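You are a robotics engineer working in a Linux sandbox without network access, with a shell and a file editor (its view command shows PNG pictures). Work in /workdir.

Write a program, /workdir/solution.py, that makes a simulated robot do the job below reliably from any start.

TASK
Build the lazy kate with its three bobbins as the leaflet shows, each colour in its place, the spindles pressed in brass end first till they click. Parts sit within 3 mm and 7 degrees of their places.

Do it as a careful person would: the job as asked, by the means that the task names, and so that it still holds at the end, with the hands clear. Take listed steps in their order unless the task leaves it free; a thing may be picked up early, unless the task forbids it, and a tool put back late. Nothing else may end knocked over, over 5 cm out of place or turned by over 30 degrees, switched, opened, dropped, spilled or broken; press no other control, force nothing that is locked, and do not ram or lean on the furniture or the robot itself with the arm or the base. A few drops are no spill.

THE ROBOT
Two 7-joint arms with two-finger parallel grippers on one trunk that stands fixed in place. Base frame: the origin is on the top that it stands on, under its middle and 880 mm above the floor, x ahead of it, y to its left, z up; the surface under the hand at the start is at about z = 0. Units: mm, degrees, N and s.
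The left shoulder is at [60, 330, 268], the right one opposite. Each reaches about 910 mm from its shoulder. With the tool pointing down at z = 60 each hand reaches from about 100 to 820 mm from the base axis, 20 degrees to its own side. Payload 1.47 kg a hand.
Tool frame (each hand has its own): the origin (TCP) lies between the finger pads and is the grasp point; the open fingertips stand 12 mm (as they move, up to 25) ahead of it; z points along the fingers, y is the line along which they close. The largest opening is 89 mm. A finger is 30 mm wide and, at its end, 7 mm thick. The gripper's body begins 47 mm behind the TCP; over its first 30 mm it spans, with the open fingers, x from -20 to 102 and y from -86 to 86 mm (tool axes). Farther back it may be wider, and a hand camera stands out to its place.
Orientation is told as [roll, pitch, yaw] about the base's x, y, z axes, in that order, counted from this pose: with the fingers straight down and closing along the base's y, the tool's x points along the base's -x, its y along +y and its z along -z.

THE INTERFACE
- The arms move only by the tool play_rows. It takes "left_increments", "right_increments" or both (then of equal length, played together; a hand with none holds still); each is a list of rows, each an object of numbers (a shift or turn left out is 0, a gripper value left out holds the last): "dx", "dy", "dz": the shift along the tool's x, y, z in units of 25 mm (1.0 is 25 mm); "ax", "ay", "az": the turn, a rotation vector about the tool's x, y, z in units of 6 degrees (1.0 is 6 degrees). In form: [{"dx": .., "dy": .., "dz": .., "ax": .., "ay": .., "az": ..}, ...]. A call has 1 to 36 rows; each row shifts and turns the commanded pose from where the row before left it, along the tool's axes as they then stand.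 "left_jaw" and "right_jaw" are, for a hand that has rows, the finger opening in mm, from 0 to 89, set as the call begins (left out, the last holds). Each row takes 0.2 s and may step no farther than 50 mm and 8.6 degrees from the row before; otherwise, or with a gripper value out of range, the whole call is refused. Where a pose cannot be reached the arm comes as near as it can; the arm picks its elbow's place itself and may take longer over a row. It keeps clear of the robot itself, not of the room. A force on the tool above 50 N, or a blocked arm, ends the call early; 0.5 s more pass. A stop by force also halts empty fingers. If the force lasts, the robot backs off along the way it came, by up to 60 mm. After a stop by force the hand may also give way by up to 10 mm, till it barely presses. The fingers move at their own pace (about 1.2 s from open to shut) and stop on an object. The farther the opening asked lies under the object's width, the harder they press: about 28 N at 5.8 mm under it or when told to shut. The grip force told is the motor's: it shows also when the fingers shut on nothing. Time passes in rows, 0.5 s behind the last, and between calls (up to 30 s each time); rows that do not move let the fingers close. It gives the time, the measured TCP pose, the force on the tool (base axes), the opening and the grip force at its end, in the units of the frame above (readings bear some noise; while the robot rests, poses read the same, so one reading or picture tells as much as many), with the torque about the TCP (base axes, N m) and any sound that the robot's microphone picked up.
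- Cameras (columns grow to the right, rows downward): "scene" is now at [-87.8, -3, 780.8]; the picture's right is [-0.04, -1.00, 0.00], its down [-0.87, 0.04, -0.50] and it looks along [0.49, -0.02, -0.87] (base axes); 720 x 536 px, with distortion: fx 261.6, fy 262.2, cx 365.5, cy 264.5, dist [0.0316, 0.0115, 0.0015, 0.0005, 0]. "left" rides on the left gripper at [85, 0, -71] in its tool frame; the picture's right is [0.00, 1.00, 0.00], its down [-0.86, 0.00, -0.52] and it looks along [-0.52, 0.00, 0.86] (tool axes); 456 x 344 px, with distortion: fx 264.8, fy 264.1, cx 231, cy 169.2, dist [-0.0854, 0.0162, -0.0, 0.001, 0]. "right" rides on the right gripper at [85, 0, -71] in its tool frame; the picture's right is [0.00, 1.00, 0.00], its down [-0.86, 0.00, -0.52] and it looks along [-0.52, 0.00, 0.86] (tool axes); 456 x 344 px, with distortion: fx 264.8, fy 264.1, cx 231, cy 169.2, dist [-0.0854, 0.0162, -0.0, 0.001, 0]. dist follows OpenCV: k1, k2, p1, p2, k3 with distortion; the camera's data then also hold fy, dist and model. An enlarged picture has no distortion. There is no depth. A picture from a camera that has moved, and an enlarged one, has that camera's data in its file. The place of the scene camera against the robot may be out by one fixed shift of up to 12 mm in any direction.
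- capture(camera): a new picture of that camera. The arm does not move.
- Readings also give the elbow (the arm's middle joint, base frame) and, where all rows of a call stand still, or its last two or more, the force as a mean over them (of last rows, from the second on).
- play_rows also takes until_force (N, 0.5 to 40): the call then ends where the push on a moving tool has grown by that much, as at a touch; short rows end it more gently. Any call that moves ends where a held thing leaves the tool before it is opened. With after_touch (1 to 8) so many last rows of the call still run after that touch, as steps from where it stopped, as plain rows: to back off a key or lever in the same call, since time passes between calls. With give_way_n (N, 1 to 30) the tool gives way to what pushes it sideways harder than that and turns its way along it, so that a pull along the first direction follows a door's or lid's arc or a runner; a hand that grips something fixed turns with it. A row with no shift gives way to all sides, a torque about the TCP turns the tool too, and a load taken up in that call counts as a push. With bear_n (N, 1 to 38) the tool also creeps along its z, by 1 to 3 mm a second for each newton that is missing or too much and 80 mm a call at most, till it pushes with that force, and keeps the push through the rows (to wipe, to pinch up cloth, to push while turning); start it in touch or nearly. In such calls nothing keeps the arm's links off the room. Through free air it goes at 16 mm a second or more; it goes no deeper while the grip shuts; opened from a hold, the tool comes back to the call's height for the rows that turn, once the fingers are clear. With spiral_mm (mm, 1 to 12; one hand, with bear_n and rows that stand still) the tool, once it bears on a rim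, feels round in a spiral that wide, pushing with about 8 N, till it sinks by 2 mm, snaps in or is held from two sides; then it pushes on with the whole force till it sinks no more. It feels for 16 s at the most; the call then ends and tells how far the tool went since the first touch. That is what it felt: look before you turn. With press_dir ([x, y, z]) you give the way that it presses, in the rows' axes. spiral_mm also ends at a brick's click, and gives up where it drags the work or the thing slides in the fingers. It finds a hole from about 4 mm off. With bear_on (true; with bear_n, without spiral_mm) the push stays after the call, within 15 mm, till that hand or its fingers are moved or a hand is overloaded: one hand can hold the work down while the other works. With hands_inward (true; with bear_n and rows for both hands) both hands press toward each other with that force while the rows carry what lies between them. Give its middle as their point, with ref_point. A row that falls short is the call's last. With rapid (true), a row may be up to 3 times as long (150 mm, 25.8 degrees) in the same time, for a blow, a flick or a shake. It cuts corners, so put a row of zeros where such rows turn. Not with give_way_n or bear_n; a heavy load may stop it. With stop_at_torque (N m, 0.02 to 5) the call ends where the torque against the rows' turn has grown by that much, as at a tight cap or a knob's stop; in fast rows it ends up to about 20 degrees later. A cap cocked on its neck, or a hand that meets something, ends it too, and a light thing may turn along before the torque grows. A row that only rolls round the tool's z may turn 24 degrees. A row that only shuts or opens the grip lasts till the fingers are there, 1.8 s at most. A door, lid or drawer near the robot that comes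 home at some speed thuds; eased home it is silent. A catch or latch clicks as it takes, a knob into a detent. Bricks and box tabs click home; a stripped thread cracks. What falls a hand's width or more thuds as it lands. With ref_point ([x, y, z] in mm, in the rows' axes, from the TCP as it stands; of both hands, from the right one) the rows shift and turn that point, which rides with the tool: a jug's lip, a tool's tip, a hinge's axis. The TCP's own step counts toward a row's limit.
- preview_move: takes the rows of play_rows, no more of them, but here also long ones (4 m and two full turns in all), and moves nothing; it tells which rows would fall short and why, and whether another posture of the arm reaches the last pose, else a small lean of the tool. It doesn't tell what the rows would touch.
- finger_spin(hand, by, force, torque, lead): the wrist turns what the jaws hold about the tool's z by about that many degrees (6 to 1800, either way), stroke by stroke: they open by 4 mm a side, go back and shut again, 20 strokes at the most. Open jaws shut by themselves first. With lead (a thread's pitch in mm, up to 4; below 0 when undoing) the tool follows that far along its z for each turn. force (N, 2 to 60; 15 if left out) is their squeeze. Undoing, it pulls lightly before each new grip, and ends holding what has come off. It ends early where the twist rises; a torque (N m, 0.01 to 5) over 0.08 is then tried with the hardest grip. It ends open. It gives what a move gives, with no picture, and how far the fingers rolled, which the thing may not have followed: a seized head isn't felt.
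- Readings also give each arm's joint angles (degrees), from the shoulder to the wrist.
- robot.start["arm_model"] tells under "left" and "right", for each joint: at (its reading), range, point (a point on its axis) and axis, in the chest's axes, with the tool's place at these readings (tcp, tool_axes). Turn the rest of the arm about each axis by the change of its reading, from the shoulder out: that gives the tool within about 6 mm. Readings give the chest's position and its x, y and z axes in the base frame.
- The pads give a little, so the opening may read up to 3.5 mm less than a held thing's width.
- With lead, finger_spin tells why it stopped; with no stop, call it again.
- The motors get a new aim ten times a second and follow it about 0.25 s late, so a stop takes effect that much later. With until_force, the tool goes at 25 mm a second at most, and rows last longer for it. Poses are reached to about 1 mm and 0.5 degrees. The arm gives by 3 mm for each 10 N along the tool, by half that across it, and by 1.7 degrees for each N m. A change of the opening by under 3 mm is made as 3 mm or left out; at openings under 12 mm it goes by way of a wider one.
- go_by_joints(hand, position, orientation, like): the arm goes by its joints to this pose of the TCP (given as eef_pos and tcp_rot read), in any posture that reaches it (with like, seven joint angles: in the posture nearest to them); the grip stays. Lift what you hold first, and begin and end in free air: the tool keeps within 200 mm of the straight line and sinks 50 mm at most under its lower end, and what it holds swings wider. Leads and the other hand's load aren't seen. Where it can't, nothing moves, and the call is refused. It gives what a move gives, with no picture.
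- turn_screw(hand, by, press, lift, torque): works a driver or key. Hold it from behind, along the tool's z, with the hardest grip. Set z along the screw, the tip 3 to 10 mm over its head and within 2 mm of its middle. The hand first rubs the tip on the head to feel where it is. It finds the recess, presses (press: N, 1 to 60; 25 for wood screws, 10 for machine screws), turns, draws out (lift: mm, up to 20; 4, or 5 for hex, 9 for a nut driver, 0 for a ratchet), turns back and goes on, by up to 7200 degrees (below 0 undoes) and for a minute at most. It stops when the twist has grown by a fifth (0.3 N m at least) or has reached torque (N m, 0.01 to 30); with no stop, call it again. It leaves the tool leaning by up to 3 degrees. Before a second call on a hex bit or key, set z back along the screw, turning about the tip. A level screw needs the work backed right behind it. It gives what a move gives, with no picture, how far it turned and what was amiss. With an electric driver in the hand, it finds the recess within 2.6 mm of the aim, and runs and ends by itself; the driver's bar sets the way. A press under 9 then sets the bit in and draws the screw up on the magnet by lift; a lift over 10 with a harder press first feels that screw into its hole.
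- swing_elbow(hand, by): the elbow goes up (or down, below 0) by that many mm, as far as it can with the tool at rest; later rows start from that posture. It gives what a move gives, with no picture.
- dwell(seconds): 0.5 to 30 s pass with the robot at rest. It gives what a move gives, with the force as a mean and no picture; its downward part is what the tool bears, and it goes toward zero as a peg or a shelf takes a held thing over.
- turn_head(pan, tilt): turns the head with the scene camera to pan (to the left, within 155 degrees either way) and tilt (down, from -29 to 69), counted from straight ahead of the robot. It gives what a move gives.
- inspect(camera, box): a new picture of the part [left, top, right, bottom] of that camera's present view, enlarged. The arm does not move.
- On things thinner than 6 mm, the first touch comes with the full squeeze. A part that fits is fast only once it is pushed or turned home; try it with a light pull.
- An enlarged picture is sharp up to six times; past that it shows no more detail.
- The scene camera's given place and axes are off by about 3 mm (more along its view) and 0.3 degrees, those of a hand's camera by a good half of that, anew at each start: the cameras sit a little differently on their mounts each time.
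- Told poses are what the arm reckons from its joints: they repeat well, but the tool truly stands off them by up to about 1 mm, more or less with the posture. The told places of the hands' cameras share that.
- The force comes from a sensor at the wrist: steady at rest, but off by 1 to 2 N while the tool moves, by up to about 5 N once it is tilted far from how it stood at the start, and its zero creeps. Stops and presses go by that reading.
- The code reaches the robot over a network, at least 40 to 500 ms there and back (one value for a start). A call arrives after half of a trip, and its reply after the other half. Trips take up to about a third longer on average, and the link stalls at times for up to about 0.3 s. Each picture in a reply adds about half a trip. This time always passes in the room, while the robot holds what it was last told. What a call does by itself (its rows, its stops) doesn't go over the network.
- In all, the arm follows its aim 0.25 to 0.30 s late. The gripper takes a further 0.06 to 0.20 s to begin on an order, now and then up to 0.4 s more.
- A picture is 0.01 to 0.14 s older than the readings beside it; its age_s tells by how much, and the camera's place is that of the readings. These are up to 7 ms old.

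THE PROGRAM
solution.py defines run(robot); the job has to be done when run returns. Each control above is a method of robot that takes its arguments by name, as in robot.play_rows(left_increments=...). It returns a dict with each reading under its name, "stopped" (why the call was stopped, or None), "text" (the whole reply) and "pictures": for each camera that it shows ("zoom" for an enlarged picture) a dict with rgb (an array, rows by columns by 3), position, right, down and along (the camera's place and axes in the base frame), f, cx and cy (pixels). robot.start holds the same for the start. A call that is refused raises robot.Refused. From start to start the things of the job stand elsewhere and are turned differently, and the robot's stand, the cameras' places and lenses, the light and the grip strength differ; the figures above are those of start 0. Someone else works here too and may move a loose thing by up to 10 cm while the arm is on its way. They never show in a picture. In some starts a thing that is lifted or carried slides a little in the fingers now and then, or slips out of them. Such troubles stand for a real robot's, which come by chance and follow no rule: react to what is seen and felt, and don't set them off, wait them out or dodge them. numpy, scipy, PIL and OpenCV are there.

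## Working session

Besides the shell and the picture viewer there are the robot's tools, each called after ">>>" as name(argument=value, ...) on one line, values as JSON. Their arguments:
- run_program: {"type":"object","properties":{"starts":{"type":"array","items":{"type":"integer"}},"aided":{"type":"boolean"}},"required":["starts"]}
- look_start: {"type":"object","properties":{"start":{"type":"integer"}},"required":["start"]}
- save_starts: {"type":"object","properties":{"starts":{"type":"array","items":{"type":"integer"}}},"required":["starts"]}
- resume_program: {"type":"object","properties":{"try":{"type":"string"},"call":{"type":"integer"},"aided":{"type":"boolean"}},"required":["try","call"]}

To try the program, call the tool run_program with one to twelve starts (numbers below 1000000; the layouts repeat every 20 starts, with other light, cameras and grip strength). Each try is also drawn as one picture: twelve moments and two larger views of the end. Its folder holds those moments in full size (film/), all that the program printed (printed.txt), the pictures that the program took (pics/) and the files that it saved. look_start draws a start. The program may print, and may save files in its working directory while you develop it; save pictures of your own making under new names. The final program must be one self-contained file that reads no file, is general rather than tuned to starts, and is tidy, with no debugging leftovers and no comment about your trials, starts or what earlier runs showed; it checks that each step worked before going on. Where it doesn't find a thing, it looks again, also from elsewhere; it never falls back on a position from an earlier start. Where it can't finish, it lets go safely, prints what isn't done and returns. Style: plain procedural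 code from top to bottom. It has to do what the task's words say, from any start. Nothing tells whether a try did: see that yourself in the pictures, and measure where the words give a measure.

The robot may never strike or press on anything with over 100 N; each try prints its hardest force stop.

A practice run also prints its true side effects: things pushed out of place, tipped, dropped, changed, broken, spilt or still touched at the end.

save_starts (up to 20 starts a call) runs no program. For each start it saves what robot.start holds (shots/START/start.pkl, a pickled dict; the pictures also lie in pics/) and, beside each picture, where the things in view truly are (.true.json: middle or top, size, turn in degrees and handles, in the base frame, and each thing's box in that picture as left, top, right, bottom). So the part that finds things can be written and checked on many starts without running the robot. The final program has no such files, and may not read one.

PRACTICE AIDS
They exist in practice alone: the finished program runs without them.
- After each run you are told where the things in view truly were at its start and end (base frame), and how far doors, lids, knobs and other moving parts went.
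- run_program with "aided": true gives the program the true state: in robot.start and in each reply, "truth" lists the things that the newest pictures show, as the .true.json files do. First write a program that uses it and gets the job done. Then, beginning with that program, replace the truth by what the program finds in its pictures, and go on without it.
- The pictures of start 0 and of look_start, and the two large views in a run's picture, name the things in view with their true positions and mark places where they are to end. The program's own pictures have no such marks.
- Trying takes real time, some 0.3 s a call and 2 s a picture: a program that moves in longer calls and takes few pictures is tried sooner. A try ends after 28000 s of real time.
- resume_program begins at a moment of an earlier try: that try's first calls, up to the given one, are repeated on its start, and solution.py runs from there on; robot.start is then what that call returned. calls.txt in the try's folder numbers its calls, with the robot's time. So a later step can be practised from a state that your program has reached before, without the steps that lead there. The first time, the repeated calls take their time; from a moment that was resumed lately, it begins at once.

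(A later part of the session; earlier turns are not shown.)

View /workdir/m1.png

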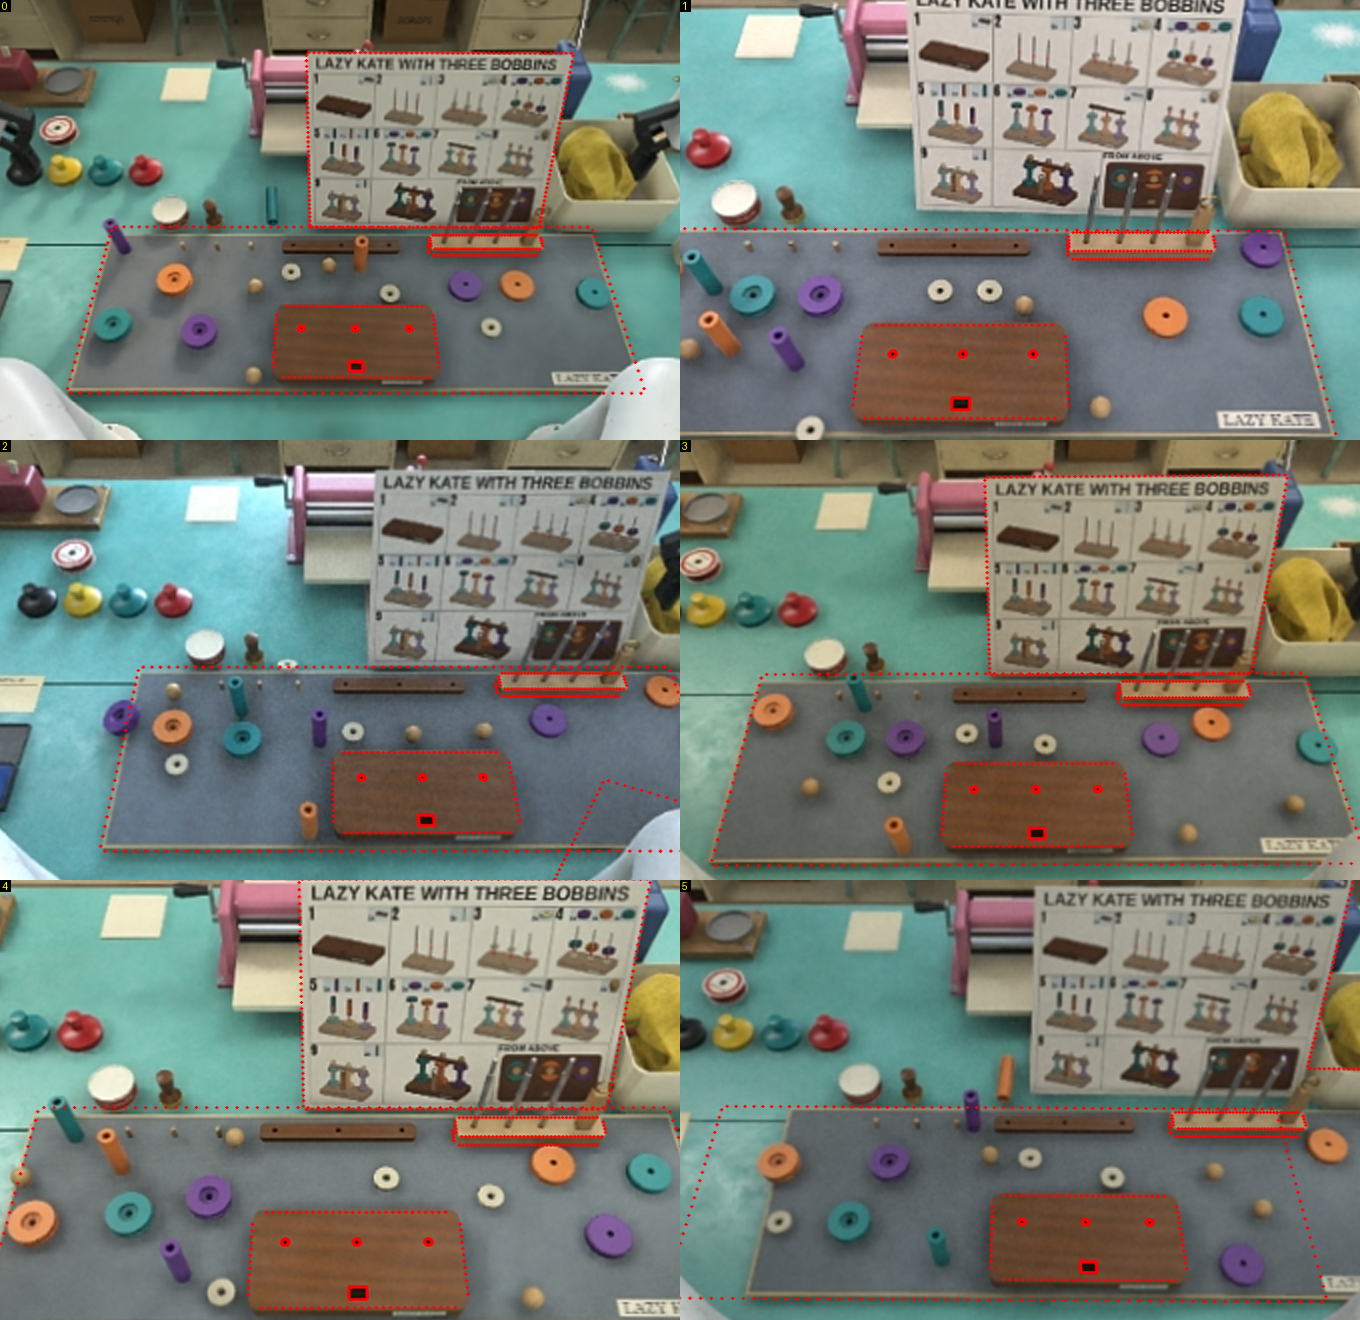

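```bash
cd /workdir && ls -la . dev && cat mk.sh && cat dev/p1.py
```

```text
.:
total 3848
drwxr-xr-x  7 agent agent    4096 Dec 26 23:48 .
drwxr-xr-x 22 root  root     4096 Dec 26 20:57 ..
drwxr-xr-x  2 agent agent    4096 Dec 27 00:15 dev
-rw-r--r--  1 agent agent     462 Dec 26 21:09 dump.py
-rw-r--r--  1 agent agent   25397 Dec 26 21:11 dump.txt
-rw-r--r--  1 agent agent 2045598 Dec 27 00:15 m1.png
-rw-r--r--  1 agent agent 1807444 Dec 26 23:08 m2.png
-rwxr-xr-x  1 agent agent      44 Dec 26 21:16 mk.sh
-rw-r--r--  1 agent agent     943 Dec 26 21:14 mont.py
drwxr-xr-x  2 agent agent    4096 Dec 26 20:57 pics
drwxr-xr-x 31 agent agent    4096 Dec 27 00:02 runs
drwxr-xr-x 42 agent agent    4096 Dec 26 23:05 shots
-rw-r--r--  1 agent agent    6985 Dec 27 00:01 solution.py
drwxr-xr-x  3 agent agent    4096 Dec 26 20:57 start0

dev:
total 108
drwxr-xr-x 2 agent agent  4096 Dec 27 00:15 .
drwxr-xr-x 7 agent agent  4096 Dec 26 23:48 ..
-rw-r--r-- 1 agent agent  2952 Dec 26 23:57 col.py
-rw-r--r-- 1 agent agent  1556 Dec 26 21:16 e1.py
-rw-r--r-- 1 agent agent  1133 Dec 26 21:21 e2.py
-rw-r--r-- 1 agent agent  1003 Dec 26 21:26 e3.py
-rw-r--r-- 1 agent agent  2073 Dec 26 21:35 e4.py
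-rw-r--r-- 1 agent agent  3405 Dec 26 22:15 e5.py
-rw-r--r-- 1 agent agent  1195 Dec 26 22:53 e6.py
-rw-r--r-- 1 agent agent  6641 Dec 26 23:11 e7.py
-rw-r--r-- 1 agent agent  1583 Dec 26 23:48 e8.py
-rw-r--r-- 1 agent agent  2975 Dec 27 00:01 e9.py
-rw-r--r-- 1 agent agent   815 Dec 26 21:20 geo.py
-rw-r--r-- 1 agent agent  4010 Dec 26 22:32 lib0.py
-rw-r--r-- 1 agent agent  7334 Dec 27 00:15 p1.py
-rw-r--r-- 1 agent agent  6955 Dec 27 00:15 p2.py
-rw-r--r-- 1 agent agent 14455 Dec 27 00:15 p3.py
-rw-r--r-- 1 agent agent   807 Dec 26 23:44 slog.py
-rw-r--r-- 1 agent agent  1139 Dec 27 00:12 t1.py
-rw-r--r-- 1 agent agent   862 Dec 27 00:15 t2.py
-rw-r--r-- 1 agent agent  1516 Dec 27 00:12 tl.py
#!/bin/bash
cat "$@" > /workdir/solution.py
"""Builds the lazy kate with its three bobbins as the leaflet shows.

The head camera finds the fixtures, the loose parts and the leaflet's colour order.
The hand cameras fit each part's edges before it is taken, while it is held and after
it is put on. Units are mm, degrees and N; a pose is a pair (position, rotation).
"""
import cv2
import numpy as np
from scipy.spatial.transform import Rotation

EYE = np.eye(3)
UP = EYE[2]
NOISE = np.random.default_rng(0).normal(size=(12, 900, 6))
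STATE = {}


# ---------------------------------------------------------------- poses

def turn(axis, degrees):
    return Rotation.from_rotvec(np.multiply(axis, degrees), degrees=True).as_matrix()


def unit(v):
    return v / (np.linalg.norm(v, axis=-1, keepdims=True) + 1e-9)


def compose(a, b):
    return a[0] + a[1] @ b[0], a[1] @ b[1]


def invert(a):
    return -a[1].T @ a[0], a[1].T


def apply(pose, points):
    return pose[0] + np.asarray(points, float) @ pose[1].T


def raised(pose, by):
    return pose[0] + UP * by, pose[1]


def angle(a, b):
    return np.degrees(np.arccos(np.clip(unit(a) @ unit(b), -1, 1)))


def grid(*axes):
    return np.stack(np.meshgrid(*axes, indexing="ij"), -1).reshape(-1, len(axes)).astype(float)


def span(low, high, step):
    return np.linspace(low, high, int(np.ceil(abs(high - low) / step)) + 1)


# ---------------------------------------------------------------- shapes
# A shape lies about its middle with z up as it is built in. It holds its edges
# (points with tangents), points on its skin, and what tells inside from outside.

def circle(radius, middle, u=EYE[0], v=EYE[1]):
    a = np.linspace(0, 2 * np.pi, int(12 + 1.3 * radius), endpoint=False)[:, None]
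    return np.hstack([middle + radius * (np.cos(a) * u + np.sin(a) * v), np.cos(a) * v - np.sin(a) * u])


def line(a, b, step=4):
    a, b = np.array(a, float), np.array(b, float)
    count = max(int(np.linalg.norm(b - a) / step), 3)
    points = a + (b - a) * (np.arange(count)[:, None] + 0.5) / count
    return np.hstack([points, np.tile(unit(b - a), (count, 1))])


def frame_lines(x, y, z, corner=0, step=4, at=(0, 0, 0)):
    sides = [line([s * x, corner - y, z], [s * x, y - corner, z], step) for s in (-1, 1)]
    sides += [line([corner - x, s * y, z], [x - corner, s * y, z], step) for s in (-1, 1)]
    return np.vstack(sides) + np.r_[at, 0, 0, 0]


def block_skin(low, high, step):
    points = grid(*[span(a, b, step) for a, b in zip(low, high)])
    return points[((points == low) | (points == high)).any(1)]


def lathe(outline, rims, walls=(), ball=None):
    """A turned part: its outline (r, z), the corners that show as rims, its straight walls."""
    outline = np.array(outline, float)
    section = np.zeros((1700, 400), np.uint8)
    cv2.fillPoly(section, [np.round(outline * 10 + (0, 850)).astype(np.int32)], 1)
    skin = []
    for a, b in zip(outline, np.roll(outline, -1, 0)):
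        for r, z in np.linspace(a, b, int(np.linalg.norm(b - a) / 4) + 1, endpoint=False):
            skin += [(r * np.cos(t), r * np.sin(t), z) for t in span(0, 2 * np.pi, 4 / (r + 1))[1:]]
    return dict(edges=np.vstack([circle(r, UP * z) for r, z in rims]), skin=np.array(skin), walls=walls, ball=ball,
                section=cv2.erode(section, np.ones((7, 7), np.uint8)), half=outline[:, 1].max(), step=4)


def block(x, y, low, high, edges, step=4):
    skin = block_skin([-x, -y, low], [x, y, high], step)
    return dict(edges=np.vstack(edges), skin=skin, walls=(), ball=None, box=([-x, -y, low], [x, y, high]),
                half=-low, step=step)


def make_shapes():
    pad = [(5.8, -4), (15.9, -4), (15.9, 4), (5.8, 4), (4.4, 2.6), (4.4, -2.6)]
    pulley = [(5.8, -8), (28, -8), (28, -4), (24, 0), (28, 4), (28, 8), (12.6, 8), (11.2, 6.6), (11.2, 3),
              (4.4, 3), (4.4, -6.6)]
    disc = [(12.6, -5.5), (28, -5.5), (28, 2.5), (25, 5.5), (4.4, 5.5), (4.4, 0.9), (5.8, -0.5), (11.2, -0.5),
            (11.2, -4.1)]
    core = [(5.8, -40), (10.9, -40), (10.9, 40), (5.8, 40), (4.4, 38.6), (4.4, -38.6)]
    knob = [(0, -13.5), (7.8, -13.5)] + [(12 * np.cos(a), 1.5 + 12 * np.sin(a)) for a in np.radians(span(-50, 90, 14))]
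    spindle = [(0, -78), (4, -78), (4, 50), (3, 50), (3, 76.5), (1.5, 78), (0, 78)]
    shapes = dict(
        pad=lathe(pad, pad[:4], [(15.9, -4, 4)]),
        pulley=lathe(pulley, pulley[:3] + pulley[4:7] + pulley[8:10], [(28, -8, -4), (28, 4, 8)]),
        disc=lathe(disc, disc[:5] + disc[6:8], [(28, -5.5, 2.5)]),
        core=lathe(core, core, [(10.9, -40, 40)]),
        knob=lathe(knob, [(7.8, -13.5), (4.4, -13.5)], [(7.8, -13.5, -8)], ball=(1.5, 12)),
        spindle=lathe(spindle, [(4, -78), (4, -58), (4, 50), (3, 76.5)], [(4, -78, 50), (3, 50, 76.5)]),
        bar=block(12, 105, -5, 5, [frame_lines(12, 105, z, 5) for z in (-5, 5)]
                  + [circle(3.5, [0, y, z]) for y in (-85, 0, 85) for z in (-5, 5)]),
        post=block(7, 10, -58.5, 31.5, [frame_lines(7, 10, z, 0, 2) for z in (-58.5, 31.5)]
                   + [line([x, y, -58], [x, y, 31]) for x in (-7, 7) for y in (-10, 10)]
                   + [circle(r, UP * 45, EYE[1], UP) for r in (9.7, 13.5)]),
        base=block(60, 125, -13, 13, [frame_lines(60, 125, 13, 12, 8), frame_lines(7.4, 10.4, 13, 0, 2, MORTISE)]
                   + [circle(4.3, hole + UP * 13) for hole in HOLES], 6),
        rack=block(15, 97.5, -10, 10, [frame_lines(15, 97.5, z, 4, 5) for z in (-10, 10)]),
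        board=block(155, 435, -6, 6, [frame_lines(155, 435, 6, 0, 14)], 30),
        leaflet=block(148.5, 210, -0.5, 0.5, [frame_lines(148.5, 210, 0.5, 0, 8)], 10))
    shapes["post"]["skin"] = np.vstack([shapes["post"]["skin"], circle(13.5, UP * 45, EYE[1], UP)[:, :3]])
    for shape in shapes.values():
        shape["size"] = np.linalg.norm(shape["skin"], axis=1).max()
    return shapes


HOLES = np.array([[20.5, 85, 0], [20.5, 0, 0], [20.5, -85, 0]])  # in the base, from left to right
MORTISE = np.array([-42.8, 0, 0])
SHAPES = make_shapes()


def is_inside(shape, points):
    if "box" in shape:
        return ((points > np.add(shape["box"][0], 0.3)) & (points < np.add(shape["box"][1], -0.3))).all(-1)
    column = np.clip(np.hypot(points[..., 0], points[..., 1]) * 10, 0, 399).astype(int)
    return shape["section"][np.clip(points[..., 2] * 10 + 850, 0, 1699).astype(int), column] > 0


def seen_edges(shape, eye):
    """The shape's edges and outlines that show from the point eye (in its own frame)."""
    edges = [shape["edges"]]
    for radius, low, high in shape["walls"]:
        side = np.arccos(min(radius / (np.hypot(*eye[:2]) + 1e-6), 1))
        for a in np.arctan2(eye[1], eye[0]) + np.array([-side, side]):
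            x, y = radius * np.cos(a), radius * np.sin(a)
            edges.append(line([x, y, low], [x, y, high], 3))
    if shape["ball"]:
        middle, radius = UP * shape["ball"][0], shape["ball"][1]
        way, near = unit(eye - middle), radius / np.linalg.norm(eye - middle)
        u = unit(np.cross(way, [0.31, 0.95, 0.02]))
        rim = circle(radius * np.sqrt(1 - near ** 2), middle + way * radius * near, u, np.cross(way, u))
        edges += [rim[rim[:, 2] > -7.5]] * 2
    edges = np.vstack(edges)
    rays = edges[:, None, :3] + unit(eye - edges[:, :3])[:, None] * np.geomspace(0.6, 90, 40)[:, None]
    return edges[~is_inside(shape, rays).any(1)]
```

```bash
cd /workdir && cat dev/p2.py
```

```text
# ---------------------------------------------------------------- pictures
# Colours as log red/green, log blue/green and log brightness, against the board's grey.

COLOURS = dict(
    board=[(0, 0, 0.1), (0, 0, -0.4)],
    table=[(-0.38, -0.08, 0.22), (-0.22, -0.06, 0.45), (-0.44, -0.09, -0.1)],
    cream=[(0.08, -0.16, 0.5), (0.08, -0.17, 0.1)],
    paper=[(0.02, -0.05, 0.45)],
    wood=[(0.23, -0.33, 0.2), (0.27, -0.42, -0.1)],
    walnut=[(0.37, -0.33, -0.3), (0.27, -0.2, -0.15), (0.35, -0.3, -0.8)],
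    orange=[(0.5, -0.52, 0.2), (0.62, -0.7, -0.2)],
    brass=[(0.3, -0.85, -0.1)],
    purple=[(0.35, 0.48, 0), (0.4, 0.5, -0.5), (0.2, 0.3, 0.2)],
    teal=[(-0.58, -0.02, -0.05), (-0.85, -0.04, -0.5), (-0.42, 0, -0.2)],
    black=[(0, 0, -1.3)])
SWATCHES = np.array([c for tones in COLOURS.values() for c in tones], np.float32)
SWATCH_NAMES = np.array([name for name, tones in COLOURS.items() for _ in tones])


def log_colour(rgb):
    r, g, b = cv2.split(np.log(rgb.astype(np.float32) + 8))
    return cv2.merge([r - g, b - g, (r + g + b) / 3])


def make_view(picture, camera):
    """A picture with its camera, and maps of how clearly an edge runs in which direction."""
    axes = np.array([picture["right"], picture["down"], picture["along"]]).T
    pose = np.array(picture["position"], float), Rotation.from_matrix(axes).as_matrix()
    lens = np.array([[picture["f"], 0, picture["cx"]], [0, picture["f"], picture["cy"]], [0, 0, 1]])
    image = cv2.GaussianBlur(picture["rgb"].astype(np.float32), (0, 0), 1)
    weighted = log_colour(image + 12) * np.float32([1.5, 1.5, 1])
    gx, gy = cv2.Sobel(weighted, -1, 1, 0, scale=1 / 8), cv2.Sobel(weighted, -1, 0, 1, scale=1 / 8)
    xx, yy, xy = (gx * gx).sum(2), (gy * gy).sum(2), (gx * gy).sum(2)
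    level = cv2.dilate(xx + yy, np.ones((5, 5), np.uint8)) + 6 * np.median(xx + yy) + 0.006 ** 2
    return dict(camera=camera, told=pose, lens=lens, colour=log_colour(image),
                edges={0: cv2.merge([(xx - yy) / level, 2 * xy / level])})


def camera_pose(view):
    return compose(view["told"], STATE["mount_error"][view["camera"]])


def project(view, points):
    position, axes = camera_pose(view)
    p = (points - position) @ (axes @ view["lens"].T)
    return p[..., :2] / np.maximum(p[..., 2:], 1)


def on_level(view, pixels, z):
    """Where the rays of these pixels meet the height z."""
    position, axes = camera_pose(view)
    rays = np.c_[pixels, np.ones(len(pixels))] @ np.linalg.inv(view["lens"]).T @ axes.T
    return position + rays * ((z - position[2]) / np.minimum(rays[:, 2], -1e-3))[:, None]


def pixels_per_mm(view, point):
    return view["lens"][0, 0] / np.linalg.norm(point - camera_pose(view)[0])


def sample(image, pixels):
    return cv2.remap(image, np.float32(pixels), None, cv2.INTER_LINEAR)


def in_picture(view, pixels):
    height, width = view["colour"].shape[:2]
    return (pixels > 1).all(-1) & (pixels < (width - 2, height - 5)).all(-1)


def colour_mask(view, *names):
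    if "swatch" not in view:
        colour = (view["colour"] - STATE["grey"][view["camera"]]).astype(np.float32)
        weights = np.float32([1, 1, 0.08])
        view["swatch"] = np.argmin([((colour - s) ** 2) @ weights for s in SWATCHES], 0)
    return np.isin(SWATCH_NAMES, names)[view["swatch"]].astype(np.float32)


def silhouettes(view, things, grow=2):
    mask = np.zeros(view["colour"].shape[:2], np.uint8)
    for thing in things:
        pixels = project(view, apply(thing["pose"], SHAPES[thing["kind"]]["skin"]))
        hull = cv2.convexHull(np.clip(pixels, -3000, 3000).round().astype(np.int32))
        cv2.fillPoly(mask, [hull], 1)
        cv2.polylines(mask, [hull], True, 1, 1 + int(2 * grow * pixels_per_mm(view, thing["pose"][0])))
    return mask > 0


# ---------------------------------------------------------------- fitting shapes to pictures

def template(view, kind, pose):
    """The points of a shape's visible edges, with the direction that each has in the picture."""
    edges = seen_edges(SHAPES[kind], apply(invert(pose), camera_pose(view)[0]))
    pixels = project(view, apply(pose, edges[:, :3]))
    along = project(view, apply(pose, edges[:, :3] + 0.1 * edges[:, 3:])) - pixels
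    double = 2 * np.arctan2(along[:, 1], along[:, 0])
    return edges[:, :3], -np.c_[np.cos(double), np.sin(double)], in_picture(view, pixels)


def edge_score(view, points, directions, blur):
    """How well each row of points lies on edges of these directions, from -1 to 1."""
    level = int(np.clip(np.log2(max(blur * pixels_per_mm(view, points[0, 0]), 0.5)) + 1, 0, 5))
    if level not in view["edges"]:
        sigma = 2.0 ** (level - 1)
        view["edges"][level] = cv2.GaussianBlur(view["edges"][0], (0, 0), sigma) * np.hypot(1, sigma / 1.3)
    return (sample(view["edges"][level], project(view, points)) * directions).sum(-1).mean(-1)


def placed_points(positions, rotations, points):
    return positions[:, None] + points @ rotations.transpose(0, 2, 1)


def fit(views, kind, pose, spread, axes=EYE, resting=False, stiffness=0.0):
    """The pose near this one that lies best on the pictures' edges, and its score.

    spread is how far it may be off along and about the given axes. A resting thing
    takes its height from what it lies on.
    """
    shape, spread = SHAPES[kind], np.array(spread, float)
    free = spread > 0
    count = (120, 120, 150, 300, 500, 700, 900)[free.sum()]
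    mean, root, best = np.zeros(6), np.diag(spread), pose
    for noise in NOISE:
        trials = mean + noise[:count] @ root.T
        trials[0] = mean
        rotations = Rotation.from_rotvec(trials[:, 3:] @ axes.T, degrees=True).as_matrix() @ pose[1]
        positions = pose[0] + trials[:, :3] @ axes.T
        if resting:
            positions[:, 2] = resting_height(kind, positions, rotations)
        best = positions[0], rotations[0]
        scatter = (positions[:, None] + (rotations @ shape["skin"][0])[:, None]).std(0).max()
        if scatter < 0.04:
            break
        score = -stiffness * (trials[:, free] ** 2 / spread[free] ** 2).sum(1)
        for view in views:
            points, directions, shown = template(view, kind, best)
            if shown.sum() > 10:
                points = placed_points(positions, rotations, points[shown])
                score = score + edge_score(view, points, directions[shown], max(0.4 * scatter, 0.12)) / len(views)
        elite = trials[np.argsort(score)[-count // 12:]]
        mean = elite.mean(0)
        values, vectors = np.linalg.eigh(1.3 * np.cov(elite.T) + 0.06 * root @ root.T)
        root = vectors * np.sqrt(np.maximum(values, 0))
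    return best, np.mean([match(view, kind, best) for view in views])


def match(view, kind, pose):
    points, directions, shown = template(view, kind, pose)
    if shown.sum() <= 10:
        return 0.0
    return edge_score(view, apply(pose, points[shown])[None], directions[shown], 0.25)[0] * min(1, shown.mean() + 0.4)
```

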